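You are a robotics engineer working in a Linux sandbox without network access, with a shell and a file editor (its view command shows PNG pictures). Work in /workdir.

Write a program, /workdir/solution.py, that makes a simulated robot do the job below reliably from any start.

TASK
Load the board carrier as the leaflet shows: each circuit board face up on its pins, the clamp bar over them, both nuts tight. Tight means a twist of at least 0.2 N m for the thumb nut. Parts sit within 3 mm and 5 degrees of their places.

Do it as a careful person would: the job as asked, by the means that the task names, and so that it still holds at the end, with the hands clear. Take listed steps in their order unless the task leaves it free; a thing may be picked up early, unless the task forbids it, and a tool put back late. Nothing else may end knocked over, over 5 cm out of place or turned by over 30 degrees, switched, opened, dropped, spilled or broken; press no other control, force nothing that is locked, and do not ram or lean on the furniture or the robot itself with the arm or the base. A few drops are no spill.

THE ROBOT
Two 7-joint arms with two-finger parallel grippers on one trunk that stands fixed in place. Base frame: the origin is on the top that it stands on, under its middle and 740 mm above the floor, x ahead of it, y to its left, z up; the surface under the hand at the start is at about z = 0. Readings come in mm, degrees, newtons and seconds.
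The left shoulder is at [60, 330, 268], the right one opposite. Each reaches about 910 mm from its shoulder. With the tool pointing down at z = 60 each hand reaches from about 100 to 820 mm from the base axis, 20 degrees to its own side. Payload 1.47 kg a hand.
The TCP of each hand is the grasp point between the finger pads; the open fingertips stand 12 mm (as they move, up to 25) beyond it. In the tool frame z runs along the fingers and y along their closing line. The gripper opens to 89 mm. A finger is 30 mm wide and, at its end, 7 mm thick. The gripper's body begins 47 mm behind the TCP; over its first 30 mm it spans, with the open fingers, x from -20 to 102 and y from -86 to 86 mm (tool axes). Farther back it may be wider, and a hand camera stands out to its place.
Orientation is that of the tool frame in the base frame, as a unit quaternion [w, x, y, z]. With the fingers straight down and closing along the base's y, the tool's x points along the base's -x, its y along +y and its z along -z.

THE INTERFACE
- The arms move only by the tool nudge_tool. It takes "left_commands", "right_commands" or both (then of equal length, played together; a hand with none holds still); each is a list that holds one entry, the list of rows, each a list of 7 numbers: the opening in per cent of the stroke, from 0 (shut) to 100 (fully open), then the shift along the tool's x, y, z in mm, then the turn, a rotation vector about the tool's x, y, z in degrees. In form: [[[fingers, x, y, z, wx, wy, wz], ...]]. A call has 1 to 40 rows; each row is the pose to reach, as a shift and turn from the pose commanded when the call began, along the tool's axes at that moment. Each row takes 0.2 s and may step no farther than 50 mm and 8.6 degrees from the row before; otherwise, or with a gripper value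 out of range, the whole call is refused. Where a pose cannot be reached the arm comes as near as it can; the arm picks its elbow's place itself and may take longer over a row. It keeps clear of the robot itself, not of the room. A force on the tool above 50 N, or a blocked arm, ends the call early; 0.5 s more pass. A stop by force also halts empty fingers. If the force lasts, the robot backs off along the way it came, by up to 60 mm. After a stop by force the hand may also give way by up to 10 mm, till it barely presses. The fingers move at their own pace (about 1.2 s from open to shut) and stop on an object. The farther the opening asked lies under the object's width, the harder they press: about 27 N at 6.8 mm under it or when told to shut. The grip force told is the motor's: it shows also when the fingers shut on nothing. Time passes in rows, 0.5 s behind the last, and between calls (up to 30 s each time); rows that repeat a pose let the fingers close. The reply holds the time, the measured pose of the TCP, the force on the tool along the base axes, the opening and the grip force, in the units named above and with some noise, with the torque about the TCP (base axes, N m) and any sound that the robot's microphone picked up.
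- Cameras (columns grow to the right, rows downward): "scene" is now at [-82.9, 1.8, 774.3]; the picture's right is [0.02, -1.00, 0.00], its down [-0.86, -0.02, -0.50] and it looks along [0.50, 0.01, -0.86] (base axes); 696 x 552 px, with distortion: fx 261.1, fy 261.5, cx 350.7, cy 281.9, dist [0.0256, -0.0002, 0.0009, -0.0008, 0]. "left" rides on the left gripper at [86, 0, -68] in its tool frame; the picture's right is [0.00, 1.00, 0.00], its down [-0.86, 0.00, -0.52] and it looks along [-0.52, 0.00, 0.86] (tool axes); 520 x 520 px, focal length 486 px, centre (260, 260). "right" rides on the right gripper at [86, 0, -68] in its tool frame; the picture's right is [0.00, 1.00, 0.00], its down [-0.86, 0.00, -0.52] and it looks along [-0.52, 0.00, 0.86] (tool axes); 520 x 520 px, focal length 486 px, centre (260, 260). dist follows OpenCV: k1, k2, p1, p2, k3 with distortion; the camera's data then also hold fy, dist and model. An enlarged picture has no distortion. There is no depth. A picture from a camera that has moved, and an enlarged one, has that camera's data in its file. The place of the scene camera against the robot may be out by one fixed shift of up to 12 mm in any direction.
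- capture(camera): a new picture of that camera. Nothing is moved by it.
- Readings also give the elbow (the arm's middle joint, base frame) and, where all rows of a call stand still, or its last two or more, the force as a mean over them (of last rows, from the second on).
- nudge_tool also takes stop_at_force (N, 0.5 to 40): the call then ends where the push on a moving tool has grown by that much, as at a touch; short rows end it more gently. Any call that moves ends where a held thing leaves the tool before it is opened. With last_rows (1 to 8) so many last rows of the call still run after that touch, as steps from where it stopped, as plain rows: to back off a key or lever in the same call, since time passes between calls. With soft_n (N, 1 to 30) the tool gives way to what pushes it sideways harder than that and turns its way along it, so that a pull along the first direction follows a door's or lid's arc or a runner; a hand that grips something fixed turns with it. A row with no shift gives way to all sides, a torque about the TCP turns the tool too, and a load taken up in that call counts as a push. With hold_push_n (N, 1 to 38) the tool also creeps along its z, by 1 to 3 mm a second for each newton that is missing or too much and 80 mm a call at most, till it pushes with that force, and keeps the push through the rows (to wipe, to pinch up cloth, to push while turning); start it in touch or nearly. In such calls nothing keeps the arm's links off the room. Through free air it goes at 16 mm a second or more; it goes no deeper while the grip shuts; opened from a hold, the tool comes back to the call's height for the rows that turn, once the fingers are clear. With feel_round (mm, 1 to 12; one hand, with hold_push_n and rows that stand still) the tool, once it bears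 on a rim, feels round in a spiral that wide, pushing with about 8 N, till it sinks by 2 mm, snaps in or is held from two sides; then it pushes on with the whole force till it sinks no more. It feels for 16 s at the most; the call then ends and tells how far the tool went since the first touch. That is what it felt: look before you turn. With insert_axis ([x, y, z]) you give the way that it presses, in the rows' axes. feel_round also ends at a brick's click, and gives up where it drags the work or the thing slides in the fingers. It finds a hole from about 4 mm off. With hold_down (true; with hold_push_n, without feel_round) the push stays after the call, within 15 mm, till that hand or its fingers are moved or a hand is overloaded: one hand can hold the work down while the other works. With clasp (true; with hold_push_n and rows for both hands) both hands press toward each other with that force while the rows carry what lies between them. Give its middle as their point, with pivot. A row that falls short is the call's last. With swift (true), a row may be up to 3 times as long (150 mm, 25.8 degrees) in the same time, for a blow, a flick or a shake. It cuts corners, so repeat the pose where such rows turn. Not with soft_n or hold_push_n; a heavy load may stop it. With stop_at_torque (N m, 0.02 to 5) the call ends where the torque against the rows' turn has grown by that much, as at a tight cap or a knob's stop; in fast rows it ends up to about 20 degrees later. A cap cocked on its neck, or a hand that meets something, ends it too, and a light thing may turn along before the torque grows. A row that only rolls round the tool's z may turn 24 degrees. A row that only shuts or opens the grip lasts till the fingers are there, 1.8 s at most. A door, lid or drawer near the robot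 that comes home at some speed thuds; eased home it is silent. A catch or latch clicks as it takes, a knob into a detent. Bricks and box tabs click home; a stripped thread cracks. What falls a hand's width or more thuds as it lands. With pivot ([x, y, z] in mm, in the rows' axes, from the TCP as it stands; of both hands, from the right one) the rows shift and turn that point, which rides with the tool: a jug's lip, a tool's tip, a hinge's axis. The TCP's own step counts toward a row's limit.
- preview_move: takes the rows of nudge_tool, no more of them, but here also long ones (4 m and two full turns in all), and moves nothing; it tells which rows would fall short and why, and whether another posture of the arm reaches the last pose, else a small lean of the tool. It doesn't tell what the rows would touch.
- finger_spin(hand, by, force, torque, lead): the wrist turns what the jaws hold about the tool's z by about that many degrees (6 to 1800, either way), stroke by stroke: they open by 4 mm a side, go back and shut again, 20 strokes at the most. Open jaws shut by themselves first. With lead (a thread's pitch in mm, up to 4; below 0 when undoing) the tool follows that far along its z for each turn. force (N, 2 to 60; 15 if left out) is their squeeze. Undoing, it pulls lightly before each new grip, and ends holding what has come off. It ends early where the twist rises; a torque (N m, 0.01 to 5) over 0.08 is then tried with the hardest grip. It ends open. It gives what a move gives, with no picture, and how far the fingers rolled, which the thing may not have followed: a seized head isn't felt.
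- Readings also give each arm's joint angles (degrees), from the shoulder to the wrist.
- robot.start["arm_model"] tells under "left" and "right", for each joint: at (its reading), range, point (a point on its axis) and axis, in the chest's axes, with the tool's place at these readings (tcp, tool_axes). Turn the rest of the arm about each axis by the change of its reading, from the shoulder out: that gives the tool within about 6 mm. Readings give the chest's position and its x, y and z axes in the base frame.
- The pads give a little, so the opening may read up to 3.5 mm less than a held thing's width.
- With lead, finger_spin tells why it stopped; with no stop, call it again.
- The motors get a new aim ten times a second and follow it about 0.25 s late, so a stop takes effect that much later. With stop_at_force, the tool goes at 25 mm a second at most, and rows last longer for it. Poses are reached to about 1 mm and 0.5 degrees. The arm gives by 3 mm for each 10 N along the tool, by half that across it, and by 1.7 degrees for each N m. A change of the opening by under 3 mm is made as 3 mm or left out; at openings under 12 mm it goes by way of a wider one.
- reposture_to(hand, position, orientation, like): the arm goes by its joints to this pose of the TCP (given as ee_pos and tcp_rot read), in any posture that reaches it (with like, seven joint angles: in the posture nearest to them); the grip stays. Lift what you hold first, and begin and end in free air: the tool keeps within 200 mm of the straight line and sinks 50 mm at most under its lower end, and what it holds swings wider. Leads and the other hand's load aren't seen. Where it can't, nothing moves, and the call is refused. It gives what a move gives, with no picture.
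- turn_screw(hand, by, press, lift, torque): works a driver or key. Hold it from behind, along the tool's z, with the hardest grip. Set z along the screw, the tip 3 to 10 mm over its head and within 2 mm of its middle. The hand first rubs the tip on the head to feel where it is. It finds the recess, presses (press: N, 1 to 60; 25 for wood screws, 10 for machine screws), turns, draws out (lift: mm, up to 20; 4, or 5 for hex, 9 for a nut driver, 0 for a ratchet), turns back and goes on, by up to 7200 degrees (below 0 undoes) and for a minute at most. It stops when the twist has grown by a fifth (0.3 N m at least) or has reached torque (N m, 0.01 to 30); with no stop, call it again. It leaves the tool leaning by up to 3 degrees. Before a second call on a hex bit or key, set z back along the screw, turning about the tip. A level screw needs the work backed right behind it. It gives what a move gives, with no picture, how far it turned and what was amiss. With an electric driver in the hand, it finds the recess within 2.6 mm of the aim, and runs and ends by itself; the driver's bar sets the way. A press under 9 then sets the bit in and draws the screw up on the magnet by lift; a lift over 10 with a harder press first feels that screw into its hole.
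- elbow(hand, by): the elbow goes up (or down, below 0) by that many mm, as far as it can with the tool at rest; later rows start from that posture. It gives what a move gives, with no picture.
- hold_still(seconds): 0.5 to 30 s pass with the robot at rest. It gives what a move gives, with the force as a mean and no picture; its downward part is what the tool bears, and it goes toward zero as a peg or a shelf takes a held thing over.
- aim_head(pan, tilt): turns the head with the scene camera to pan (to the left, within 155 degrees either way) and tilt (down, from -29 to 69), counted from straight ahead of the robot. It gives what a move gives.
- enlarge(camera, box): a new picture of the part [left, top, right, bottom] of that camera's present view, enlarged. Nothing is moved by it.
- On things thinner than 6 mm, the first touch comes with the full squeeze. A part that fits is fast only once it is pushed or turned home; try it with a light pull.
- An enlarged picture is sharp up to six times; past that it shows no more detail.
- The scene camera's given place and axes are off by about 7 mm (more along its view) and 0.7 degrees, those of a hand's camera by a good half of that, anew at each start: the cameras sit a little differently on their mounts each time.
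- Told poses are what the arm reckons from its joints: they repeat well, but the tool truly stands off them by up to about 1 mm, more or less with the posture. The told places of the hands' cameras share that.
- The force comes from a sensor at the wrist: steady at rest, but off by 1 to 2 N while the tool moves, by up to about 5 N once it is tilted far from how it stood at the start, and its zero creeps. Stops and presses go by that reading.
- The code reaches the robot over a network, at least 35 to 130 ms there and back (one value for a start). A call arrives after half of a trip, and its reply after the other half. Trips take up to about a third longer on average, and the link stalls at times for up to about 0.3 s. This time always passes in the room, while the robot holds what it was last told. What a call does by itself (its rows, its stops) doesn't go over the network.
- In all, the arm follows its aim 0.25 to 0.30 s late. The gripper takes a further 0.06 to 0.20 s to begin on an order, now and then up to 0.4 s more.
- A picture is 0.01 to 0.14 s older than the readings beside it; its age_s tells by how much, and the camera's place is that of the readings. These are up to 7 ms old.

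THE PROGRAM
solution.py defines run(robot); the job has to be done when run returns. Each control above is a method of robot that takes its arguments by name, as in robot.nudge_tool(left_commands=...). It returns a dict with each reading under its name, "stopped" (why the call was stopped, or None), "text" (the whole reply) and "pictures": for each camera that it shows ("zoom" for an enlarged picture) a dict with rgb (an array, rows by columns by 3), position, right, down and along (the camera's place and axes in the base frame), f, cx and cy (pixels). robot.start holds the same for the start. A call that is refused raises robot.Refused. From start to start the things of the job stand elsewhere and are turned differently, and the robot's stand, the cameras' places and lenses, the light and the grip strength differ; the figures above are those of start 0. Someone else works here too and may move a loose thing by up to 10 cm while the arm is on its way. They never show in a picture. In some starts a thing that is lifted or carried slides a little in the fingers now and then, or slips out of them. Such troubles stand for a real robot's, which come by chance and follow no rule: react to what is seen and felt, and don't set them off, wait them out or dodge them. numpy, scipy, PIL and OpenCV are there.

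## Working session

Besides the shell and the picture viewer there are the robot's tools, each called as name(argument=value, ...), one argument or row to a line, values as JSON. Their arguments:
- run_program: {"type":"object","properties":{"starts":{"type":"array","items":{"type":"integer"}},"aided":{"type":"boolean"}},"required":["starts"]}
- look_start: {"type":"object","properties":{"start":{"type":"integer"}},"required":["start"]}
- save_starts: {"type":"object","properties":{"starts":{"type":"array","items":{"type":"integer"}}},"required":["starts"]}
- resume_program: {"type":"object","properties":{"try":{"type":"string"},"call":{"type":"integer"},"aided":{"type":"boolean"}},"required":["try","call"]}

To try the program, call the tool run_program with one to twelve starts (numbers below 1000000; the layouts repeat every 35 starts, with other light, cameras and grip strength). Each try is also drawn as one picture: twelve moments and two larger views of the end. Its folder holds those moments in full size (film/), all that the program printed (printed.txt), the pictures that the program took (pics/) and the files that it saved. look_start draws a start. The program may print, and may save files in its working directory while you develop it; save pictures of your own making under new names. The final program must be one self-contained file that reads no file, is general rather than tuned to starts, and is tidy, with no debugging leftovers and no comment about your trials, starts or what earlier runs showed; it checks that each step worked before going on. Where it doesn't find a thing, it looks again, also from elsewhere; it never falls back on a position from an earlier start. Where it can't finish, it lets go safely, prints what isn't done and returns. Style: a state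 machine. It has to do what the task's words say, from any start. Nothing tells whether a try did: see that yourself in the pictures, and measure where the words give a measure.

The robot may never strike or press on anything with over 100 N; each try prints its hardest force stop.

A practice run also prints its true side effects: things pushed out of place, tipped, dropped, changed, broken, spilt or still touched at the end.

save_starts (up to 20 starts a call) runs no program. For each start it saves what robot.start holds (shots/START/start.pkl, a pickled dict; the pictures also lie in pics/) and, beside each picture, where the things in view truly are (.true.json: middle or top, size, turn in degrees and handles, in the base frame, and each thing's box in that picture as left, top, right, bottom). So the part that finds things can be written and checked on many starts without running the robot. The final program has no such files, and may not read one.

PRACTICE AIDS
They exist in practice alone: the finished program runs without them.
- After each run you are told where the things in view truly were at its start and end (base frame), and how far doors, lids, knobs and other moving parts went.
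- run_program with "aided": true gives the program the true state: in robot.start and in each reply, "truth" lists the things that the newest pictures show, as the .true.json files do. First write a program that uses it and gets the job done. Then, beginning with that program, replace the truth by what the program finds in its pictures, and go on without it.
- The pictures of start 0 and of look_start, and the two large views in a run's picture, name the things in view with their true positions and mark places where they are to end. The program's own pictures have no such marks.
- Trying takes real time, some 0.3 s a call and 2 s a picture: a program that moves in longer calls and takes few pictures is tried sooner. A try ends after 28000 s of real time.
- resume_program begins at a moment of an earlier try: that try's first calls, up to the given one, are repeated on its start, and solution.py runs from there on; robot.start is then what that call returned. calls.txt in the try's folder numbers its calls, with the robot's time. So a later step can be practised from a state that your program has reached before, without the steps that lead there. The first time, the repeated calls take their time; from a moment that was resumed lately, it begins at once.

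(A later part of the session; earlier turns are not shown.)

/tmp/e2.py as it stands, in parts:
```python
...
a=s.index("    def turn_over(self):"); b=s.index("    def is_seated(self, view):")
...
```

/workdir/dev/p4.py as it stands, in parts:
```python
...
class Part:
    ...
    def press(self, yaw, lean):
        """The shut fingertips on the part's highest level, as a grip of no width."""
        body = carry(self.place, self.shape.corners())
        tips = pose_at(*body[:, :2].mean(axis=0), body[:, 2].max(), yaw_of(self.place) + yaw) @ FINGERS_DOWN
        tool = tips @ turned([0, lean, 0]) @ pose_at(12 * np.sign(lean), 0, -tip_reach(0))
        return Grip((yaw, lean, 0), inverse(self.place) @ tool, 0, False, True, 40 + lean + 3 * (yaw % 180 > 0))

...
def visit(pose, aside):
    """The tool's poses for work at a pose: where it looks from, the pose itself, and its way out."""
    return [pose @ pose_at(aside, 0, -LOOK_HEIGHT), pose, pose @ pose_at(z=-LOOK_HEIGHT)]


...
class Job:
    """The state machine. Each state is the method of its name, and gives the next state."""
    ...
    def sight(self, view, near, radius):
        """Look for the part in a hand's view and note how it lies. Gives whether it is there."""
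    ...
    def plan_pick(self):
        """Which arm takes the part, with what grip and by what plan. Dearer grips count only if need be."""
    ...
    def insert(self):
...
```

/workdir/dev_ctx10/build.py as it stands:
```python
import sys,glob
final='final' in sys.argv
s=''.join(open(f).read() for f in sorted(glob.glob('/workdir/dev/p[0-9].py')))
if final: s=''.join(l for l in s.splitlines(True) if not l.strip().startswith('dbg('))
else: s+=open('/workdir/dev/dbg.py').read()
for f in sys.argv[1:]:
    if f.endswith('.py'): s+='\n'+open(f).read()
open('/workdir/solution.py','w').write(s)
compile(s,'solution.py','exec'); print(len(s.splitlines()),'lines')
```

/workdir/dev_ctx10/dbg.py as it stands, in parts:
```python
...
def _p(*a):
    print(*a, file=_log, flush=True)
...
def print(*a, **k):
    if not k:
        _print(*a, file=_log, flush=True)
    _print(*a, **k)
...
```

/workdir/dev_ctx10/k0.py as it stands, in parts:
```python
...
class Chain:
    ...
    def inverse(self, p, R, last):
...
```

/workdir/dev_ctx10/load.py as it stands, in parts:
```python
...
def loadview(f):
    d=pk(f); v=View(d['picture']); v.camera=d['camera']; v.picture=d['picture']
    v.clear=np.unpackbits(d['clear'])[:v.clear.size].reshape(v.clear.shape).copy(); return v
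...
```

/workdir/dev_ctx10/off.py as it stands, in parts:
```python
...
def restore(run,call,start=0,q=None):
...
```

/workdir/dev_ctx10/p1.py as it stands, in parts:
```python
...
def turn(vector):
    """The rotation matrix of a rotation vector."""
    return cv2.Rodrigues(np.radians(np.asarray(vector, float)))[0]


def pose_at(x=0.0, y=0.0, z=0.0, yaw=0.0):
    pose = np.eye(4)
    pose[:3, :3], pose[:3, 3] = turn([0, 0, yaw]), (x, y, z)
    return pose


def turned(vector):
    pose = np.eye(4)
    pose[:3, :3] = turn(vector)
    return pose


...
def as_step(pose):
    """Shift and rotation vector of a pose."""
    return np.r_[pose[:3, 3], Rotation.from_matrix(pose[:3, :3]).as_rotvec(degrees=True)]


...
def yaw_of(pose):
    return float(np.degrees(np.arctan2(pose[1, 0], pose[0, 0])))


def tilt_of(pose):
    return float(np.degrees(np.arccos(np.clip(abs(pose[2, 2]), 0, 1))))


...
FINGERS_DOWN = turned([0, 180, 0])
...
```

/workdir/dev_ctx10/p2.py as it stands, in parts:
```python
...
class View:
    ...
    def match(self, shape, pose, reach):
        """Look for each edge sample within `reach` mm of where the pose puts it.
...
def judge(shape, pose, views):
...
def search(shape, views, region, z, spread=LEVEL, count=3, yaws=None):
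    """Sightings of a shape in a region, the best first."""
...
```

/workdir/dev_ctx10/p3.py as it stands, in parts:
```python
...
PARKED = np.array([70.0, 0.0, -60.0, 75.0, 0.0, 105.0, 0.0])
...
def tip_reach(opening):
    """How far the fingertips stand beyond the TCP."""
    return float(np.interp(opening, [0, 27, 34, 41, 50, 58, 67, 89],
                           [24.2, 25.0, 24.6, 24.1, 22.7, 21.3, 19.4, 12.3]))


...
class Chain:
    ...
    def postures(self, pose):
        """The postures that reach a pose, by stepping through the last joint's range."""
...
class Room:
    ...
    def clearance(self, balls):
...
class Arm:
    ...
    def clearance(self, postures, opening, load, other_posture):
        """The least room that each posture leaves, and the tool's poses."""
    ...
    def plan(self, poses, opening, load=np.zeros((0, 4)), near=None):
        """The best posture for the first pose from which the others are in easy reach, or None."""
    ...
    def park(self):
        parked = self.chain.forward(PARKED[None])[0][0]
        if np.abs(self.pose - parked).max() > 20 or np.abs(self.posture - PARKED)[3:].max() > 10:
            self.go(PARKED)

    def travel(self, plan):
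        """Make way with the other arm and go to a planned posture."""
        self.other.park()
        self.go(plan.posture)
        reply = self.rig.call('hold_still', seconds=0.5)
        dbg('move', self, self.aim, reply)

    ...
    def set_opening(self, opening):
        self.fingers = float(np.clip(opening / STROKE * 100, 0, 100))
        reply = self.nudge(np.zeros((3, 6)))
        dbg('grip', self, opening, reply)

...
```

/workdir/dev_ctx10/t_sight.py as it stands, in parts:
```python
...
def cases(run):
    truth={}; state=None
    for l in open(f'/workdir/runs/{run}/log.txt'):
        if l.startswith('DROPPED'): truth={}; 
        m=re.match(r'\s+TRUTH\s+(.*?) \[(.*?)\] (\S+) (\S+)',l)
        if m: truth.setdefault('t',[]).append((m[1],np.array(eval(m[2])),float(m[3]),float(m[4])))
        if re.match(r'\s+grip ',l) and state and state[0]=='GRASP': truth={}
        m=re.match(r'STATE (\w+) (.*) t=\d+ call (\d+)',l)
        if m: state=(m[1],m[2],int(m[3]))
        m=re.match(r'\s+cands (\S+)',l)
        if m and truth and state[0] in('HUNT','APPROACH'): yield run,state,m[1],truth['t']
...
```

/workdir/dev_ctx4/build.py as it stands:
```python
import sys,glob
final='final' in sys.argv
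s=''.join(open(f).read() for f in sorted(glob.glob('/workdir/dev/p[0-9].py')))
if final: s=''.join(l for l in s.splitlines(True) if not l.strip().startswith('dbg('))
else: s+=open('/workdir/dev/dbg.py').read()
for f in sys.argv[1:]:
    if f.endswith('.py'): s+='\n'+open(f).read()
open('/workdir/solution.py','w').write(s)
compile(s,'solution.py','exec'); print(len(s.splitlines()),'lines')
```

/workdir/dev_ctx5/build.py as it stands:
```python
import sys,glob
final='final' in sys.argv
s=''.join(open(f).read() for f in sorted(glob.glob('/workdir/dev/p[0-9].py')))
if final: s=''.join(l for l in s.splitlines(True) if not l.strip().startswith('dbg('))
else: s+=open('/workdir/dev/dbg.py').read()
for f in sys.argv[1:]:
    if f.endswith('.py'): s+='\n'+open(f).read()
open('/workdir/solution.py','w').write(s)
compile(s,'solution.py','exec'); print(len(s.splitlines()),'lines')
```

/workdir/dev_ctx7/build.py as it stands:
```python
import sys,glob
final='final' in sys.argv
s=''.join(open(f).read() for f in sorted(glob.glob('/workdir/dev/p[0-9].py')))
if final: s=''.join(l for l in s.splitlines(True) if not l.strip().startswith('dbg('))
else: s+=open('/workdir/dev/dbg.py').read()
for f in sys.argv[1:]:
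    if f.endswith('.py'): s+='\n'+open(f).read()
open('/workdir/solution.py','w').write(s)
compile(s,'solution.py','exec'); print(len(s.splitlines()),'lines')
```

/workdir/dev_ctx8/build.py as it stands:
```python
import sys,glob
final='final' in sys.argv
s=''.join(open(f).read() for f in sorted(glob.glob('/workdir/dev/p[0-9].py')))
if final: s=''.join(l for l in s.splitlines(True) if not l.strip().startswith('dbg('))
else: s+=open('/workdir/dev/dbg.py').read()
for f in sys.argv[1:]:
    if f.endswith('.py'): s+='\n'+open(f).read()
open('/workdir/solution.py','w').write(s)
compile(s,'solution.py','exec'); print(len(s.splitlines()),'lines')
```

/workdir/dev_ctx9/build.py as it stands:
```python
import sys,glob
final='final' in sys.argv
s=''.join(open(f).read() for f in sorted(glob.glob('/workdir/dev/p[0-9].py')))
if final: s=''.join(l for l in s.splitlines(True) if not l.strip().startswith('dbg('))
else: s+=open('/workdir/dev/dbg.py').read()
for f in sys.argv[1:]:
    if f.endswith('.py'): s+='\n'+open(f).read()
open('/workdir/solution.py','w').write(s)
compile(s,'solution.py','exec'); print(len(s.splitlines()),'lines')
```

```bash
cd /workdir; cat runs/044_start32/log.txt | cut -c1-200; python - <<'E'
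import sys; sys.path.insert(0,'/workdir/dev')
from off import *
job=restore('043_start312',237); arm=job.rig.arms['right']; base=job.rig.arms['left'].base[:3,3]; print(base, arm.base[:3,3])
job.rig.room.cabinet=640
for yaw,lean in ((0,0),(180,0),(90,0),(-90,0),(180,-15),(180,-28),(180,-45),(0,15),(0,28),(0,45),(0,60)):
    R=pose_at(yaw=yaw)@FINGERS_DOWN@turned([0,lean,0]); o=[]
    for r,z in ((190,110),(190,50),(150,50),(150,20),(120,20),(110,20),(100,20),(90,20),(80,20)):
        p=pose_at(*(base[:2]+r*turn([0,0,10])[:2,0]),z)@R@pose_at(z=-24)
        q=arm.chain.postures(p)
        o.append('-' if not len(q) else int(arm.clearance(q,35,arm.load,PARKED)[0].max()))
    print(yaw,lean,o, R[:3,2], R[:3,0])
E
```

```text
   go left [493. 254. 478.] q [ 70.   0. -60.  75.   0. 105.   0.] dq 4.7 err [-0.09  0.59  0.05 -0.09  0.24  0.1 ] 
   go right [ 493. -254.  478.] q [ 70.   0. -60.  75.   0. 105.   0.] dq 6.4 err [-0.21 -0.08  0.17  0.1   0.13  0.13] 
   grip 0 -> 0.0 21.6 F [-0.1 -0.1 -0.1] 
no plan 180 0
no plan 90 0
no plan 180 -28
no plan 0 45
   grip 35 -> 34.8 0.0 F [-0.1 -0.1  0. ] 
no plan 0 0
no plan 180 0
no plan 90 0
no plan 180 -15
no plan 180 -28
no plan 180 -45
no plan 0 15
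no plan 0 28
no plan 0 45
no plan 0 60
   grip 60 -> 60.0 0.1 F [-0.1  0.  -0.1] 
no plan 180 0
no plan 90 0
no plan 180 -28
no plan 0 45
[ 59.8 329.9   0. ] [  59.8 -330.1    0. ]
0 0 ['-', 2, -36, -30, -54, -61, -65, -67, -66] [ 0.  0. -1.] [-1.  0. -0.]
180 0 ['-', 61, 32, 31, 1, -7, -17, -27, -37] [-0.  0. -1.] [ 1. -0. -0.]
90 0 ['-', '-', 7, 6, -20, -30, -39, -48, -57] [ 0.  0. -1.] [-0. -1. -0.]
-90 0 ['-', 47, 7, 8, -21, -31, -40, -50, -60] [ 0. -0. -1.] [-0.  1. -0.]
180 -15 ['-', '-', '-', '-', 28, 19, 9, 0, -9] [-0.26  0.   -0.97] [ 0.97 -0.   -0.26]
180 -28 ['-', '-', '-', '-', '-', 22, 12, 2, -6] [-0.47  0.   -0.88] [ 0.88 -0.   -0.47]
180 -45 ['-', '-', '-', '-', '-', '-', '-', '-', '-'] [-0.71  0.   -0.71] [ 0.71 -0.   -0.71]
0 15 ['-', '-', '-', '-', -38, -48, -57, -66, -75] [-0.26  0.   -0.97] [-0.97  0.    0.26]
0 28 ['-', '-', '-', '-', '-', -23, -33, -43, -53] [-0.47  0.   -0.88] [-0.88  0.    0.47]
0 45 ['-', '-', '-', '-', '-', '-', '-', '-', '-'] [-0.71  0.   -0.71] [-0.71  0.    0.71]
0 60 ['-', '-', '-', '-', '-', '-', '-', '-', '-'] [-0.87  0.   -0.5 ] [-0.5   0.    0.87]
```

```bash
cd /workdir; cat > dev/t_base.py <<'E'
import sys; sys.path.insert(0,'/workdir/dev')
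from off import *
job=restore('043_start312',237); p=job.part; base=job.rig.arms['left'].base[:3,3]
print(job.rig.room.cabinet)
for r,az in ((85,50),(85,0),(85,-50),(100,50),(100,0),(100,-50),(115,50),(115,0),(115,-50)):
    p.place=pose_at(*(base[:2]+r*turn([0,0,az])[:2,0]),18); job.tried=[]
    try: a,g,pl=job.plan_pick(); res=(a.side,g.way,g.width,round(pl.cost,1))
    except Setback as e: res=str(e)
    out=[]
    for arm in job.arms:
        for lean in (-28,0,25,45,60,70):
            best=None
            for yaw in range(0,360,30):
                g=p.press(yaw,lean); pl=arm.plan(visit(p.place@g.pose,0),g.opening)
                if pl and (best is None or pl.cost<best[0]): best=(round(pl.cost,1),yaw)
            if best: out.append((arm.side[0],lean,*best))
    print(r,az,res,out)
E
python dev/t_base.py
```

```text
590.0
85 50 the first nut seems out of reach []
85 0 the first nut seems out of reach [('l', 60, 5.0, 0), ('l', 70, 4.3, 0)]
85 -50 the first nut seems out of reach []
100 50 ('left', (210, -28, 0), 26, 6.9) []
100 0 ('right', (180, -15, 0), 26, 3.7) [('l', -28, 7.5, 180), ('l', 60, 3.2, 0), ('l', 70, 2.7, 0), ('r', -28, 3.7, 180), ('r', 70, 3.4, 330)]
100 -50 ('right', (120, -15, 0), 26, 5.1) [('l', 60, 4.2, 300), ('r', 60, 2.1, 300)]
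115 50 ('left', (210, -28, 0), 26, 3.1) [('l', -28, 5.8, 210), ('l', 45, 8.6, 30), ('l', 60, 3.6, 0), ('l', 70, 3.1, 0)]
115 0 ('right', (180, -15, 0), 26, 0.9) [('l', -28, 3.1, 180), ('l', 45, 3.7, 330), ('l', 60, 2.1, 0), ('l', 70, 2.1, 0), ('r', -28, 1.3, 180), ('r', 45, 2.5, 330), ('r', 60, 1.6, 330), ('r', 70, 2.2, 330)]
115 -50 ('right', (120, -15, 0), 26, 2.0) [('l', 45, 4.8, 330), ('l', 60, 3.5, 330), ('r', 45, 2.5, 300), ('r', 60, 2.1, 300)]
```

```bash
cd /workdir; cat > dev/x12.py <<'E'
# practice: map how near an arm's base a hand may come (previews only near the base)
def run(robot):
    import re
    job=Job(robot); rig=job.rig; rig.room.cabinet=585.0
    for arm in job.arms: arm.park()
    base=rig.arms['left'].base[:3,3]; first=True
    for side,opening,ways in (('right',35,((180,0),(180,-15),(180,-28),(90,0))),('right',0,((180,-15),(330,60))),('right',60,((180,0),(-90,0))),
                              ('left',0,((180,-28),(0,45),(0,60),(330,60),(0,70))),('left',35,((180,-28),(0,60)))):
      arm=rig.arms[side]; arm.set_opening(opening)
      for yaw,lean in ways:
        R=pose_at(yaw=yaw)@FINGERS_DOWN@turned([0,lean,0])
        def at(r,z,az=0):
            return pose_at(*(base[:2]+r*turn([0,0,az])[:2,0]),z)@R@pose_at(z=-tip_reach(opening))
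        plans=[(arm.plan([at(r,50,-10)],opening),r) for r in (125,140,155,170)]
        plans=[(p.cost,r,p) for p,r in plans if p]
        if not plans: _p('no plan',side,yaw,lean); continue
        _,r0,plan=min(plans,key=itemgetter(0))
        try: arm.travel(plan)
        except Setback as e: _p('setback',yaw,lean,e); continue
        for z,az in ((8,0),(20,0),(45,0),(20,45),(20,-45)):
            rs=np.linspace(r0,60,38)
            rows=[[arm.fingers,*map(float,as_step(inverse(arm.aim)@at(r,z,az)))] for r in rs]
            t=robot.preview_move(**{side+'_commands':[[rows[0]]+rows]})['text']
            if first: _p(t); first=False
            m=re.search(r'rows? (\d+)',t); k=int(m[1]) if m else None
            r=None if k is None else rs[max(k-3,0)]
            room=None
            if r:
                q=arm.chain.postures(at(r,z,az))
                if len(q):
                    q=q[np.abs(q-arm.posture).sum(1).argmin()]; room=arm.clearance(q,opening,arm.load,PARKED)[0]
            _p('LIMIT',side,'o',opening,'yaw',yaw,'lean',lean,'z',z,'az',az,'row',k,'last ok r',r and round(r),'my room',room,'|',t[:170].replace('\n',' '))
E
python dev/build.py dev/x12.py
```

```text
1962 lines
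```

run_program(
  starts=[32],
  aided=true,
)

```text
start 32: the program ran to its end; ended at 86 s after 121 calls; force stops 0; side effects: none; picture: runs/045_start32/film.png
truly, at the start (base frame, mm): board carrier middle [216.0, 25.0, 20.0], turned -110.0 degrees; narrow circuit board middle [367.0, 357.0, 16.0], turned -87.0 degrees; large circuit board middle [321.0, -248.0, 16.0], turned -114.0 degrees; small circuit board middle [271.0, 351.0, 16.0], turned -87.0 degrees; square circuit board middle [372.0, 273.0, 16.0], turned -87.0 degrees; square circuit board middle [408.0, -287.0, 16.0], turned 66.0 degrees; narrow circuit board middle [287.0, -325.0, 16.0], turned 66.0 degrees; large circuit board middle [276.0, 268.0, 16.0], turned 93.0 degrees; small circuit board middle [374.0, -363.0, 16.0], turned 66.0 degrees; clamp bar middle [501.0, -41.0, 6.0], turned 89.0 degrees; thumb nut middle [157.0, 350.0, 9.0], turned 0.0 degrees; thumb nut middle [393.0, -62.0, 9.0], turned 14.0 degrees; board rest middle [322.0, 312.0, 8.0], turned -87.0 degrees; board rest middle [347.0, -306.0, 8.0], turned -114.0 degrees; leaflet middle [645.0, -29.0, 133.0], turned -89.0 degrees
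truly, at the end (base frame, mm): board carrier middle [216.0, 25.0, 20.0], turned -110.0 degrees; narrow circuit board middle [367.0, 357.0, 16.0], turned -87.0 degrees; large circuit board middle [321.0, -248.0, 16.0], turned -114.0 degrees; square circuit board middle [372.0, 273.0, 16.0], turned -87.0 degrees; square circuit board middle [408.0, -287.0, 16.0], turned 66.0 degrees; narrow circuit board middle [287.0, -325.0, 16.0], turned 66.0 degrees; small circuit board middle [374.0, -363.0, 16.0], turned 66.0 degrees; clamp bar middle [501.0, -41.0, 6.0], turned 89.0 degrees; thumb nut middle [393.0, -62.0, 9.0], turned 14.0 degrees; board rest middle [322.0, 312.0, 8.0], turned -87.0 degrees
```

```bash
cd /workdir; grep -v "^   go\|^   move\|^   grip" runs/045_start32/log.txt | cut -c1-230
```

```text
right hand would fall short: row 18, 19, 20, 21, 22, 23, 24, 25, 26, 27, 28, 29, 30, 31, 32, 33, 34, 35, 36, 37, 38, 39 (row 18: the arm would meet the other arm; short by 5.0 mm and 0.0 degrees; no clear posture reaches the last 
LIMIT right o 35 yaw 180 lean 0 z 8 az 0 row 18 last ok r 125 my room [7.22] | right hand would fall short: row 18, 19, 20, 21, 22, 23, 24, 25, 26, 27, 28, 29, 30, 31, 32, 33, 34, 35, 36, 37, 38, 39 (row 18: the arm would meet the
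LIMIT right o 35 yaw 180 lean 0 z 20 az 0 row 18 last ok r 125 my room [7.09] | right hand would fall short: row 18, 19, 20, 21, 22, 23, 24, 25, 26, 27, 28, 29, 30, 31, 32, 33, 34, 35, 36, 37, 38, 39 (row 18: the arm would meet th
LIMIT right o 35 yaw 180 lean 0 z 45 az 0 row 18 last ok r 125 my room [6.91] | right hand would fall short: row 18, 19, 20, 21, 22, 23, 24, 25, 26, 27, 28, 29, 30, 31, 32, 33, 34, 35, 36, 37, 38, 39 (row 18: the arm would meet th
LIMIT right o 35 yaw 180 lean 0 z 20 az 45 row 1 last ok r 170 my room None | right hand would fall short: row 1, 2, 3, 4, 5, 6, 7, 8, 9, 10, 11, 12, 13, 14, 15, 16, 17, 18, 19, 20, 21, 22, 23, 24, 25, 26, 27, 28, 29, 30, 31, 32, 
LIMIT right o 35 yaw 180 lean 0 z 20 az -45 row 20 last ok r 119 my room [-2.] | right hand would fall short: row 20, 21, 22, 23, 24, 25, 26, 27, 28, 29, 30, 31, 32, 33, 34, 35, 36, 37, 38, 39 (row 20: the arm would meet the robot
LIMIT right o 35 yaw 180 lean -15 z 8 az 0 row 25 last ok r 99 my room [12.04] | right hand would fall short: row 25, 26, 27, 28, 29, 30, 31, 32, 33, 34, 35, 36, 37, 38, 39 (row 25: the arm would meet the robot's body; short by 4.
LIMIT right o 35 yaw 180 lean -15 z 20 az 0 row 25 last ok r 99 my room [12.04] | right hand would fall short: row 25, 26, 27, 28, 29, 30, 31, 32, 33, 34, 35, 36, 37, 38, 39 (row 25: the arm would meet the robot's body; short by 4
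LIMIT right o 35 yaw 180 lean -15 z 45 az 0 row 25 last ok r 99 my room [16.06] | right hand would fall short: row 25, 26, 27, 28, 29, 30, 31, 32, 33, 34, 35, 36, 37, 38, 39 (row 25: the arm would meet the robot's body; short by 4
LIMIT right o 35 yaw 180 lean -15 z 20 az 45 row 1 last ok r 155 my room None | right hand would fall short: row 1, 2, 3, 4, 5, 6, 7, 8, 9, 10, 11, 12, 13, 14, 15, 16, 17, 18, 19, 20, 21, 22, 23, 24, 25, 26, 27, 28, 29, 30, 31, 32
LIMIT right o 35 yaw 180 lean -15 z 20 az -45 row 23 last ok r 104 my room [-0.05] | right hand would fall short: row 23, 24, 25, 26, 27, 28, 29, 30, 31, 32, 33, 34, 35, 36, 37, 38, 39 (row 23: the arm would meet the robot's body;
LIMIT right o 35 yaw 180 lean -28 z 8 az 0 row 32 last ok r 84 my room [-32.08] | right hand would fall short: row 32, 33, 34, 35, 36, 37, 38, 39 (row 32: the arm would meet the robot's body; short by 6.0 mm and 0.0 degrees; no cl
LIMIT right o 35 yaw 180 lean -28 z 20 az 0 row 30 last ok r 90 my room [-8.08] | right hand would fall short: row 30, 31, 32, 33, 34, 35, 36, 37, 38, 39 (row 30: the arm would meet the robot's body; short by 6.0 mm and 0.0 degree
LIMIT right o 35 yaw 180 lean -28 z 45 az 0 row 28 last ok r 96 my room [16.29] | right hand would fall short: row 28, 29, 30, 31, 32, 33, 34, 35, 36, 37, 38, 39 (row 28: the arm would meet the robot's body; short by 3.0 mm and 0.
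LIMIT right o 35 yaw 180 lean -28 z 20 az 45 row 1 last ok r 170 my room None | right hand would fall short: row 1, 2, 3, 4, 5, 6, 7, 8, 9, 10, 11, 12, 13, 14, 15, 16, 17, 18, 19, 20, 21, 22, 23, 24, 25, 26, 27, 28, 29, 30, 31, 32
LIMIT right o 35 yaw 180 lean -28 z 20 az -45 row 26 last ok r 102 my room [-8.09] | right hand would fall short: row 26, 27, 28, 29, 30, 31, 32, 33, 34, 35, 36, 37, 38, 39 (row 26: the arm would meet the robot's body; short by 6.
LIMIT right o 35 yaw 90 lean 0 z 8 az 0 row 9 last ok r 152 my room [7.85] | right hand would fall short: row 9, 10, 11, 12, 13, 14, 15, 16, 17, 18, 19, 20, 21, 22, 23, 24, 25, 26, 27, 28, 29, 30, 31, 32, 33, 34, 35, 36, 37, 38, 3
LIMIT right o 35 yaw 90 lean 0 z 20 az 0 row 9 last ok r 152 my room [9.33] | right hand would fall short: row 9, 10, 11, 12, 13, 14, 15, 16, 17, 18, 19, 20, 21, 22, 23, 24, 25, 26, 27, 28, 29, 30, 31, 32, 33, 34, 35, 36, 37, 38, 
LIMIT right o 35 yaw 90 lean 0 z 45 az 0 row 13 last ok r 140 my room [-2.78] | right hand would fall short: row 13, 14, 15, 16, 17, 18, 19, 20, 21, 22, 23, 24, 25, 26, 27, 28, 29, 30, 31, 32, 33, 34, 35, 36, 37, 38, 39 (row 13: t
LIMIT right o 35 yaw 90 lean 0 z 20 az 45 row 1 last ok r 170 my room None | right hand would fall short: row 1, 2, 3, 4, 5, 6, 7, 8, 9, 10, 11, 12, 13, 14, 15, 16, 17, 18, 19, 20, 21, 22, 23, 24, 25, 26, 27, 28, 29, 30, 31, 32, 3
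LIMIT right o 35 yaw 90 lean 0 z 20 az -45 row 22 last ok r 114 my room [-7.84] | right hand would fall short: row 22, 23, 24, 25, 26, 27, 28, 29, 30, 31, 32, 33, 34, 35, 36, 37, 38, 39 (row 22: the arm would meet the other arm; s
LIMIT right o 0 yaw 180 lean -15 z 8 az 0 row 25 last ok r 99 my room [9.31] | right hand would fall short: row 25, 26, 27, 28, 29, 30, 31, 32, 33, 34, 35, 36, 37, 38, 39 (row 25: the arm would meet the robot's body; short by 4.0 
LIMIT right o 0 yaw 180 lean -15 z 20 az 0 row 25 last ok r 99 my room [9.27] | right hand would fall short: row 25, 26, 27, 28, 29, 30, 31, 32, 33, 34, 35, 36, 37, 38, 39 (row 25: the arm would meet the robot's body; short by 4.0
LIMIT right o 0 yaw 180 lean -15 z 45 az 0 row 25 last ok r 99 my room [13.52] | right hand would fall short: row 25, 26, 27, 28, 29, 30, 31, 32, 33, 34, 35, 36, 37, 38, 39 (row 25: the arm would meet the robot's body; short by 4.
LIMIT right o 0 yaw 180 lean -15 z 20 az 45 row 1 last ok r 155 my room None | right hand would fall short: row 1, 2, 3, 4, 5, 6, 7, 8, 9, 10, 11, 12, 13, 14, 15, 16, 17, 18, 19, 20, 21, 22, 23, 24, 25, 26, 27, 28, 29, 30, 31, 32,
LIMIT right o 0 yaw 180 lean -15 z 20 az -45 row 24 last ok r 101 my room [6.12] | right hand would fall short: row 24, 25, 26, 27, 28, 29, 30, 31, 32, 33, 34, 35, 36, 37, 38, 39 (row 24: the arm would meet the robot's body; short
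LIMIT right o 0 yaw 330 lean 60 z 8 az 0 row 33 last ok r 75 my room [-25.75] | right hand would fall short: row 33, 34, 35, 36, 37, 38, 39 (row 33: the arm would meet the robot's body; short by 3.0 mm and 0.0 degrees; no clear po
LIMIT right o 0 yaw 330 lean 60 z 20 az 0 row 25 last ok r 92 my room [-1.75] | right hand would fall short: row 25, 26, 27, 28, 29, 30, 31, 32, 33, 34, 35, 36, 37, 38, 39 (row 25: the arm would meet the robot's body; short by 4.0
LIMIT right o 0 yaw 330 lean 60 z 45 az 0 row 25 last ok r 92 my room [14.26] | right hand would fall short: row 25, 26, 27, 28, 29, 30, 31, 32, 33, 34, 35, 36, 37, 38, 39 (row 25: the arm would meet the robot's body; short by 4.0
LIMIT right o 0 yaw 330 lean 60 z 20 az 45 row 25 last ok r 92 my room [-1.74] | right hand would fall short: row 25, 26, 27, 28, 29, 30, 31, 32, 33, 34, 35, 36, 37, 38, 39 (row 25: the arm would meet the robot's body; short by 5.
LIMIT right o 0 yaw 330 lean 60 z 20 az -45 row 28 last ok r 86 my room [-1.77] | right hand would fall short: row 28, 29, 30, 31, 32, 33, 34, 35, 36, 37, 38, 39 (row 28: the arm would meet the robot's body; short by 4.0 mm and 0.
LIMIT right o 60 yaw 180 lean 0 z 8 az 0 row 17 last ok r 128 my room [9.82] | right hand would fall short: row 17, 18, 19, 20, 21, 22, 23, 24, 25, 26, 27, 28, 29, 30, 31, 32, 33, 34, 35, 36, 37, 38, 39 (row 17: the arm would meet
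LIMIT right o 60 yaw 180 lean 0 z 20 az 0 row 17 last ok r 128 my room [10.48] | right hand would fall short: row 17, 18, 19, 20, 21, 22, 23, 24, 25, 26, 27, 28, 29, 30, 31, 32, 33, 34, 35, 36, 37, 38, 39 (row 17: the arm would me
LIMIT right o 60 yaw 180 lean 0 z 45 az 0 row 17 last ok r 128 my room [9.6] | right hand would fall short: row 17, 18, 19, 20, 21, 22, 23, 24, 25, 26, 27, 28, 29, 30, 31, 32, 33, 34, 35, 36, 37, 38, 39 (row 17: the arm would meet
LIMIT right o 60 yaw 180 lean 0 z 20 az 45 row 1 last ok r 170 my room None | right hand would fall short: row 1, 2, 3, 4, 5, 6, 7, 8, 9, 10, 11, 12, 13, 14, 15, 16, 17, 18, 19, 20, 21, 22, 23, 24, 25, 26, 27, 28, 29, 30, 31, 32, 
LIMIT right o 60 yaw 180 lean 0 z 20 az -45 row 18 last ok r 125 my room [1.02] | right hand would fall short: row 18, 19, 20, 21, 22, 23, 24, 25, 26, 27, 28, 29, 30, 31, 32, 33, 34, 35, 36, 37, 38, 39 (row 18: the arm would meet 
LIMIT right o 60 yaw -90 lean 0 z 8 az 0 row 6 last ok r 161 my room [9.11] | right hand would fall short: row 6, 7, 8, 9, 10, 11, 12, 13, 14, 15, 16, 17, 18, 19, 20, 21, 22, 23, 24, 25, 26, 27, 28, 29, 30, 31, 32, 33, 34, 35, 36,
LIMIT right o 60 yaw -90 lean 0 z 20 az 0 row 8 last ok r 155 my room [4.27] | right hand would fall short: row 8, 9, 10, 11, 12, 13, 14, 15, 16, 17, 18, 19, 20, 21, 22, 23, 24, 25, 26, 27, 28, 29, 30, 31, 32, 33, 34, 35, 36, 37, 
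LIMIT right o 60 yaw -90 lean 0 z 45 az 0 row 10 last ok r 149 my room [-0.65] | right hand would fall short: row 10, 11, 12, 13, 14, 15, 16, 17, 18, 19, 20, 21, 22, 23, 24, 25, 26, 27, 28, 29, 30, 31, 32, 33, 34, 35, 36, 37, 38, 
LIMIT right o 60 yaw -90 lean 0 z 20 az 45 row 1 last ok r 170 my room None | right hand would fall short: row 1, 2, 3, 4, 5, 6, 7, 8, 9, 10, 11, 12, 13, 14, 15, 16, 17, 18, 19, 20, 21, 22, 23, 24, 25, 26, 27, 28, 29, 30, 31, 32, 
LIMIT right o 60 yaw -90 lean 0 z 20 az -45 row 19 last ok r 122 my room [-9.83] | right hand would fall short: row 19, 20, 21, 22, 23, 24, 25, 26, 27, 28, 29, 30, 31, 32, 33, 34, 35, 36, 37, 38, 39 (row 19: the arm would meet the
LIMIT left o 0 yaw 180 lean -28 z 8 az 0 row 31 last ok r 87 my room [-92.67] | left hand would fall short: row 31, 32, 33, 34, 35, 36, 37, 38, 39 (row 31: the arm would meet the robot's body; short by 4.0 mm and 0.0 degrees; no c
LIMIT left o 0 yaw 180 lean -28 z 20 az 0 row 29 last ok r 93 my room [-77.93] | left hand would fall short: row 29, 30, 31, 32, 33, 34, 35, 36, 37, 38, 39 (row 29: the arm would meet the robot's body; short by 4.0 mm and 0.0 degr
LIMIT left o 0 yaw 180 lean -28 z 45 az 0 row 28 last ok r 96 my room [-41.34] | left hand would fall short: row 28, 29, 30, 31, 32, 33, 34, 35, 36, 37, 38, 39 (row 28: the arm would meet the robot's body; short by 6.0 mm and 0.0 
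LIMIT left o 0 yaw 180 lean -28 z 20 az 45 row 30 last ok r 90 my room None | left hand would fall short: row 30, 31, 32, 33, 34, 35, 36, 37, 38, 39 (row 30: the arm would meet the robot's body; short by 3.0 mm and 0.0 degrees; no
LIMIT left o 0 yaw 180 lean -28 z 20 az -45 row 31 last ok r 87 my room None | left hand would fall short: row 31, 32, 33, 34, 35, 36, 37, 38, 39 (row 31: the arm would meet the robot's body; short by 6.0 mm and 0.0 degrees; no cl
LIMIT left o 0 yaw 0 lean 45 z 8 az 0 row 33 last ok r 78 my room [-17.28] | left hand would fall short: row 33, 34, 35, 36, 37, 38, 39 (row 33: the arm would meet the robot's body; short by 5.0 mm and 0.0 degrees; no clear postur
LIMIT left o 0 yaw 0 lean 45 z 20 az 0 row 28 last ok r 91 my room [-4.78] | left hand would fall short: row 28, 29, 30, 31, 32, 33, 34, 35, 36, 37, 38, 39 (row 28: the arm would meet the robot's body; short by 5.0 mm and 0.0 degr
LIMIT left o 0 yaw 0 lean 45 z 45 az 0 row 27 last ok r 93 my room [1.84] | left hand would fall short: row 27, 28, 29, 30, 31, 32, 33, 34, 35, 36, 37, 38, 39 (row 27: the arm would meet the robot's body; short by 5.0 mm and 0.0 d
LIMIT left o 0 yaw 0 lean 45 z 20 az 45 row 30 last ok r 86 my room [-11.15] | left hand would fall short: row 30, 31, 32, 33, 34, 35, 36, 37, 38, 39 (row 30: the arm would meet the robot's body; short by 5.0 mm and 0.0 degrees; n
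LIMIT left o 0 yaw 0 lean 45 z 20 az -45 row 30 last ok r 86 my room [-11.13] | left hand would fall short: row 30, 31, 32, 33, 34, 35, 36, 37, 38, 39 (row 30: the arm would meet the robot's body; short by 5.0 mm and 0.0 degrees; 
LIMIT left o 0 yaw 0 lean 60 z 8 az 0 row 35 last ok r 71 my room [-25.72] | left hand would fall short: row 35, 36, 37, 38, 39 (row 35: the arm would meet the robot's body; short by 4.0 mm and 0.0 degrees; no clear posture reache
LIMIT left o 0 yaw 0 lean 60 z 20 az 0 row 26 last ok r 90 my room [-1.73] | left hand would fall short: row 26, 27, 28, 29, 30, 31, 32, 33, 34, 35, 36, 37, 38, 39 (row 26: the arm would meet the robot's body; short by 4.0 mm and 
LIMIT left o 0 yaw 0 lean 60 z 45 az 0 row 26 last ok r 90 my room [15.75] | left hand would fall short: row 26, 27, 28, 29, 30, 31, 32, 33, 34, 35, 36, 37, 38, 39 (row 26: the arm would meet the robot's body; short by 4.0 mm and 
LIMIT left o 0 yaw 0 lean 60 z 20 az 45 row 28 last ok r 86 my room [-1.73] | left hand would fall short: row 28, 29, 30, 31, 32, 33, 34, 35, 36, 37, 38, 39 (row 28: the arm would meet the robot's body; short by 3.0 mm and 0.0 deg
LIMIT left o 0 yaw 0 lean 60 z 20 az -45 row 28 last ok r 86 my room [-1.74] | left hand would fall short: row 28, 29, 30, 31, 32, 33, 34, 35, 36, 37, 38, 39 (row 28: the arm would meet the robot's body; short by 4.0 mm and 0.0 de
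LIMIT left o 0 yaw 330 lean 60 z 8 az 0 row 35 last ok r 75 my room [-25.72] | left hand would fall short: row 35, 36, 37, 38, 39 (row 35: the arm would meet the robot's body; short by 3.0 mm and 0.0 degrees; no clear posture reac
LIMIT left o 0 yaw 330 lean 60 z 20 az 0 row 29 last ok r 93 my room [-1.72] | left hand would fall short: row 29, 30, 31, 32, 33, 34, 35, 36, 37, 38, 39 (row 29: the arm would meet the robot's body; short by 3.0 mm and 0.0 degree
LIMIT left o 0 yaw 330 lean 60 z 45 az 0 row 29 last ok r 93 my room [14.5] | left hand would fall short: row 29, 30, 31, 32, 33, 34, 35, 36, 37, 38, 39 (row 29: the arm would meet the robot's body; short by 4.0 mm and 0.0 degrees
LIMIT left o 0 yaw 330 lean 60 z 20 az 45 row 29 last ok r 93 my room [-1.71] | left hand would fall short: row 29, 30, 31, 32, 33, 34, 35, 36, 37, 38, 39 (row 29: the arm would meet the robot's body; short by 4.0 mm and 0.0 degre
LIMIT left o 0 yaw 330 lean 60 z 20 az -45 row 31 last ok r 87 my room [-1.73] | left hand would fall short: row 31, 32, 33, 34, 35, 36, 37, 38, 39 (row 31: the arm would meet the robot's body; short by 4.0 mm and 0.0 degrees; no 
LIMIT left o 0 yaw 0 lean 70 z 8 az 0 row None last ok r None my room None | every row is in reach
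LIMIT left o 0 yaw 0 lean 70 z 20 az 0 row 24 last ok r 88 my room [-32.63] | left hand would fall short: row 24, 25, 26, 27, 28, 29, 30, 31, 32, 33, 34, 35, 36, 37, 38, 39 (row 24: the arm would meet the robot's body; short by 4.
LIMIT left o 0 yaw 0 lean 70 z 45 az 0 row 24 last ok r 88 my room [15.21] | left hand would fall short: row 24, 25, 26, 27, 28, 29, 30, 31, 32, 33, 34, 35, 36, 37, 38, 39 (row 24: the arm would meet the robot's body; short by 4.0
LIMIT left o 0 yaw 0 lean 70 z 20 az 45 row 26 last ok r 85 my room [-32.62] | left hand would fall short: row 26, 27, 28, 29, 30, 31, 32, 33, 34, 35, 36, 37, 38, 39 (row 26: the arm would meet the robot's body; short by 3.0 mm an
LIMIT left o 0 yaw 0 lean 70 z 20 az -45 row 26 last ok r 85 my room [-32.63] | left hand would fall short: row 26, 27, 28, 29, 30, 31, 32, 33, 34, 35, 36, 37, 38, 39 (row 26: the arm would meet the robot's body; short by 3.0 mm a
LIMIT left o 35 yaw 180 lean -28 z 8 az 0 row 32 last ok r 84 my room [-94.32] | left hand would fall short: row 32, 33, 34, 35, 36, 37, 38, 39 (row 32: the arm would meet the robot's body; short by 5.0 mm and 0.0 degrees; no clea
LIMIT left o 35 yaw 180 lean -28 z 20 az 0 row 30 last ok r 90 my room [-84.07] | left hand would fall short: row 30, 31, 32, 33, 34, 35, 36, 37, 38, 39 (row 30: the arm would meet the robot's body; short by 5.0 mm and 0.0 degrees
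LIMIT left o 35 yaw 180 lean -28 z 45 az 0 row 29 last ok r 93 my room [-58.52] | left hand would fall short: row 29, 30, 31, 32, 33, 34, 35, 36, 37, 38, 39 (row 29: the arm would meet the robot's body; short by 6.0 mm and 0.0 deg
LIMIT left o 35 yaw 180 lean -28 z 20 az 45 row 26 last ok r 102 my room [-35.08] | left hand would fall short: row 26, 27, 28, 29, 30, 31, 32, 33, 34, 35, 36, 37, 38, 39 (row 26: the arm would meet the robot's body; short by 5.0 
LIMIT left o 35 yaw 180 lean -28 z 20 az -45 row 26 last ok r 102 my room [-111.8] | left hand would fall short: row 26, 27, 28, 29, 30, 31, 32, 33, 34, 35, 36, 37, 38, 39 (row 26: the arm would meet the robot's body; short by 5.0
LIMIT left o 35 yaw 0 lean 60 z 8 az 0 row 36 last ok r 69 my room [-25.39] | left hand would fall short: row 36, 37, 38, 39 (row 36: the arm would meet the robot's body; short by 3.0 mm and 0.0 degrees; no clear posture reaches t
LIMIT left o 35 yaw 0 lean 60 z 20 az 0 row 28 last ok r 86 my room [-1.4] | left hand would fall short: row 28, 29, 30, 31, 32, 33, 34, 35, 36, 37, 38, 39 (row 28: the arm would meet the robot's body; short by 5.0 mm and 0.0 degr
LIMIT left o 35 yaw 0 lean 60 z 45 az 0 row 27 last ok r 88 my room [16.55] | left hand would fall short: row 27, 28, 29, 30, 31, 32, 33, 34, 35, 36, 37, 38, 39 (row 27: the arm would meet the robot's body; short by 4.0 mm and 0.0
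LIMIT left o 35 yaw 0 lean 60 z 20 az 45 row 22 last ok r 99 my room [-1.4] | left hand would fall short: row 22, 23, 24, 25, 26, 27, 28, 29, 30, 31, 32, 33, 34, 35, 36, 37, 38, 39 (row 22: the arm would meet the robot's body; sho
LIMIT left o 35 yaw 0 lean 60 z 20 az -45 row 22 last ok r 99 my room [-1.41] | left hand would fall short: row 22, 23, 24, 25, 26, 27, 28, 29, 30, 31, 32, 33, 34, 35, 36, 37, 38, 39 (row 22: the arm would meet the robot's body; s
```

```bash
cd /workdir; cat > dev/t_over.py <<'E'
"""replay all looks for a part whose true pose is known: python dev/t_over.py"""
import sys,re; sys.path.insert(0,'/workdir/dev')
from off import *
run='043_start288'; T=np.array([340.4,102.6,22.1]); state=None; n=0
for l in open(f'/workdir/runs/{run}/log.txt'):
    m=re.match(r'STATE (\w+) (.*) t=\d+ call (\d+)',l)
    if m: state=(m[1],m[2],int(m[3]))
    m=re.match(r'\s+cands (\S+)',l)
    if m and 'pad 4' in state[1] and state[2]>125:
        job=restore(run,state[2]); view=loadview(f'/workdir/runs/{run}/{m[1]}.pkl'); part=job.part
        shows=view.shows(T+np.array([(0,0,0),(20,20,0),(-20,20,0),(20,-20,0),(-20,-20,0)])).all()
        n+=1
        if not shows and n%int(sys.argv[1]): continue
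        cam=view.camera; spot=cam[:3,3]-cam[:3,2]*cam[2,3]/cam[2,2]
        t0=time.time(); hunt=state[0]=='HUNT'
        ok=job.sight(view,pose_at(*spot) if hunt else part.place,150 if hunt else 25)
        print(m[1],state[0][:4],'shows' if shows else 'hidden',(part.form.replace(' ','_'),(part.place[:3,3]-T).round(1),round(yaw_of(part.place)),round(tilt_of(part.place)),round(judge(part.shape,part.place,[view]).score,2)) if ok else 'NONE','%.0fs'%(time.time()-t0),flush=True)
E
python dev/t_over.py 1000 > o1.txt &
N=1 python dev/t_sight.py board $(ls runs | grep ^029) > s1.txt; wait; cat o1.txt; cut -c1-170 s1.txt
```

```text
v038_left HUNT shows NONE 1s
v039_left HUNT shows NONE 1s
v040_left HUNT shows ('square', array([ 0.2, -1.8,  2.3]), -94, 24, np.float64(0.79)) 1s
v041_left APPR shows NONE 1s
v046_right HUNT shows NONE 1s
v068_left HUNT shows NONE 1s
v069_left HUNT shows NONE 1s
v070_left HUNT shows NONE 1s
v071_left HUNT shows NONE 1s
v093_left HUNT shows ('square', array([ 0.5, -1. ,  2.6]), -94, 24, np.float64(0.77)) 1s
v094_left APPR shows NONE 1s
v099_left HUNT shows NONE 1s
v100_left HUNT shows NONE 1s
v101_left HUNT shows NONE 1s
v102_left HUNT shows NONE 1s
v123_left HUNT shows NONE 1s
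v124_left HUNT shows ('square', array([-0.5, -2.1,  3.9]), -94, 24, np.float64(0.77)) 1s
v125_right APPR shows NONE 1s
v130_left HUNT shows NONE 1s
v131_left HUNT shows NONE 1s
v134_left HUNT shows NONE 1s
v153_left HUNT shows NONE 1s
v154_left HUNT shows NONE 1s
v155_left HUNT shows ('square', array([-0.6, -1.7,  3. ]), -94, 25, np.float64(0.82)) 2s
v156_left APPR shows ('square', array([0.1, 0.3, 0. ]), -94, 26, np.float64(0.69)) 1s
v157_left APPR shows ('square', array([-0.,  0., -0.]), -94, 25, np.float64(0.7)) 1s
start12 v019_right HUNT large true [ 349. -197.   12.] -122 25 -> ('large', array([-1.,  1.,  1.]), -122, 25, np.float64(1.0)) 2s
start12 v020_right APPR large true [ 349. -197.   12.] -122 25 -> ('large', array([-0.,  1.,  1.]), -122, 24, np.float64(0.97)) 0s
start12 v030_left HUNT large true [309.  26.  22.] 89 26 -> ('large', array([ 1.,  1., -1.]), 89, 25, np.float64(1.0)) 1s
start12 v031_left APPR large true [309.  26.  22.] 89 26 -> ('large', array([-0.,  0., -0.]), 89, 26, np.float64(1.0)) 0s
start12 v048_left APPR small true [332. 206.   7.] -150 13 -> ('small', array([-0.,  1.,  0.]), -150, 13, np.float64(0.96)) 1s
start12 v049_left APPR small true [332. 206.   7.] -150 13 -> ('small', array([0., 1., 1.]), -150, 12, np.float64(0.92)) 0s
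start12 v060_left APPR narrow true [410. 306.  17.] -103 0 -> ('narrow', array([0., 0., 1.]), -103, 0, np.float64(0.91)) 0s
start19 v019_left HUNT small true [ 274. -168.    8.] -28 173 -> ('small_overturned', array([ 0., -1.,  1.]), -27, 9, np.float64(0.93)) 1s
start19 v020_left APPR small true [ 274. -168.    8.] -28 173 -> ('small_overturned', array([-1., -1.,  1.]), -28, 7, np.float64(0.72)) 0s
start19 v051_right APPR square true [ 349. -159.    8.] 98 7 -> ('square', array([-0., -0.,  0.]), 98, 7, np.float64(1.0)) 1s
start19 v052_right APPR square true [ 349. -159.    8.] 98 7 -> ('square', array([0., 0., 0.]), 98, 8, np.float64(0.97)) 0s
start19 v062_left HUNT narrow true [242.  15.  17.] -83 160 -> ('narrow_overturned', array([-0., -0.,  2.]), -83, 20, np.float64(1.0)) 1s
start19 v063_right APPR narrow true [242.  15.  17.] -83 160 -> ('narrow_overturned', array([ 1., -0., -0.]), -83, 23, np.float64(0.98)) 1s
start19 v085_left HUNT small true [314.  17.  17.] -83 20 -> ('small', array([ 1.,  1., -2.]), -83, 22, np.float64(1.0)) 1s
start19 v086_right APPR small true [314.  17.  17.] -83 20 -> ('small', array([-0.,  0.,  0.]), -83, 23, np.float64(1.0)) 0s
start23 v019_left HUNT large true [248. 173.  21.] 83 17 -> ('large', array([1., 0., 1.]), 83, 17, np.float64(0.98)) 2s
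start23 v020_right APPR large true [248. 173.  21.] 83 17 -> ('large', array([ 0., -0.,  1.]), 83, 16, np.float64(0.87)) 1s
start23 v030_right APPR large true [238. -83.   3.] -110 5 -> ('large', array([-0., -0.,  1.]), -110, 5, np.float64(0.99)) 1s
start23 v031_left APPR large true [238. -83.   3.] -110 5 -> ('large', array([ 0., -0.,  1.]), -110, 6, np.float64(1.0)) 0s
start23 v041_right APPR square true [301. -93.   1.] 71 0 -> ('square', array([-0.,  1., -0.]), 71, 0, np.float64(0.98)) 1s
start23 v042_left APPR square true [301. -93.   1.] 71 0 -> ('square', array([ 0., -1., -0.]), 71, 0, np.float64(1.0)) 0s
start23 v052_left APPR narrow true [341. 328.   5.] -78 13 -> ('narrow', array([1., 0., 0.]), -78, 14, np.float64(0.83)) 1s
start23 v053_left APPR narrow true [341. 328.   5.] -78 13 -> ('narrow', array([1., 0., 0.]), -78, 13, np.float64(0.84)) 1s
start3 v019_right HUNT small true [ 279. -364.   11.] 81 21 -> ('small', array([-0., -1.,  0.]), 81, 23, np.float64(1.0)) 1s
start3 v020_left APPR small true [ 279. -364.   11.] 81 21 -> ('small', array([-0.,  0.,  1.]), 80, 22, np.float64(1.0)) 0s
start3 v030_left APPR small true [343. 171.   3.] -83 8 -> ('small', array([-0., -1.,  1.]), -84, 8, np.float64(0.98)) 1s
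start3 v031_left APPR small true [343. 171.   3.] -83 8 -> ('small', array([ 0., -0.,  1.]), -83, 9, np.float64(0.89)) 1s
start3 v046_right HUNT narrow true [216. -67.  26.] 73 15 -> ('narrow', array([ 0., -1.,  1.]), 73, 16, np.float64(1.0)) 1s
start3 v047_right APPR narrow true [216. -67.  26.] 73 15 -> ('narrow', array([-1., -0.,  1.]), 73, 13, np.float64(0.99)) 0s
start3 v057_left HUNT narrow true [321.  40.  17.] 86 160 -> ('narrow_overturned', array([ 1.,  0., -1.]), -95, 20, np.float64(1.0)) 1s
start3 v058_left APPR narrow true [321.  40.  17.] 86 160 -> ('narrow_overturned', array([-0., -0.,  0.]), -95, 20, np.float64(1.0)) 0s
```

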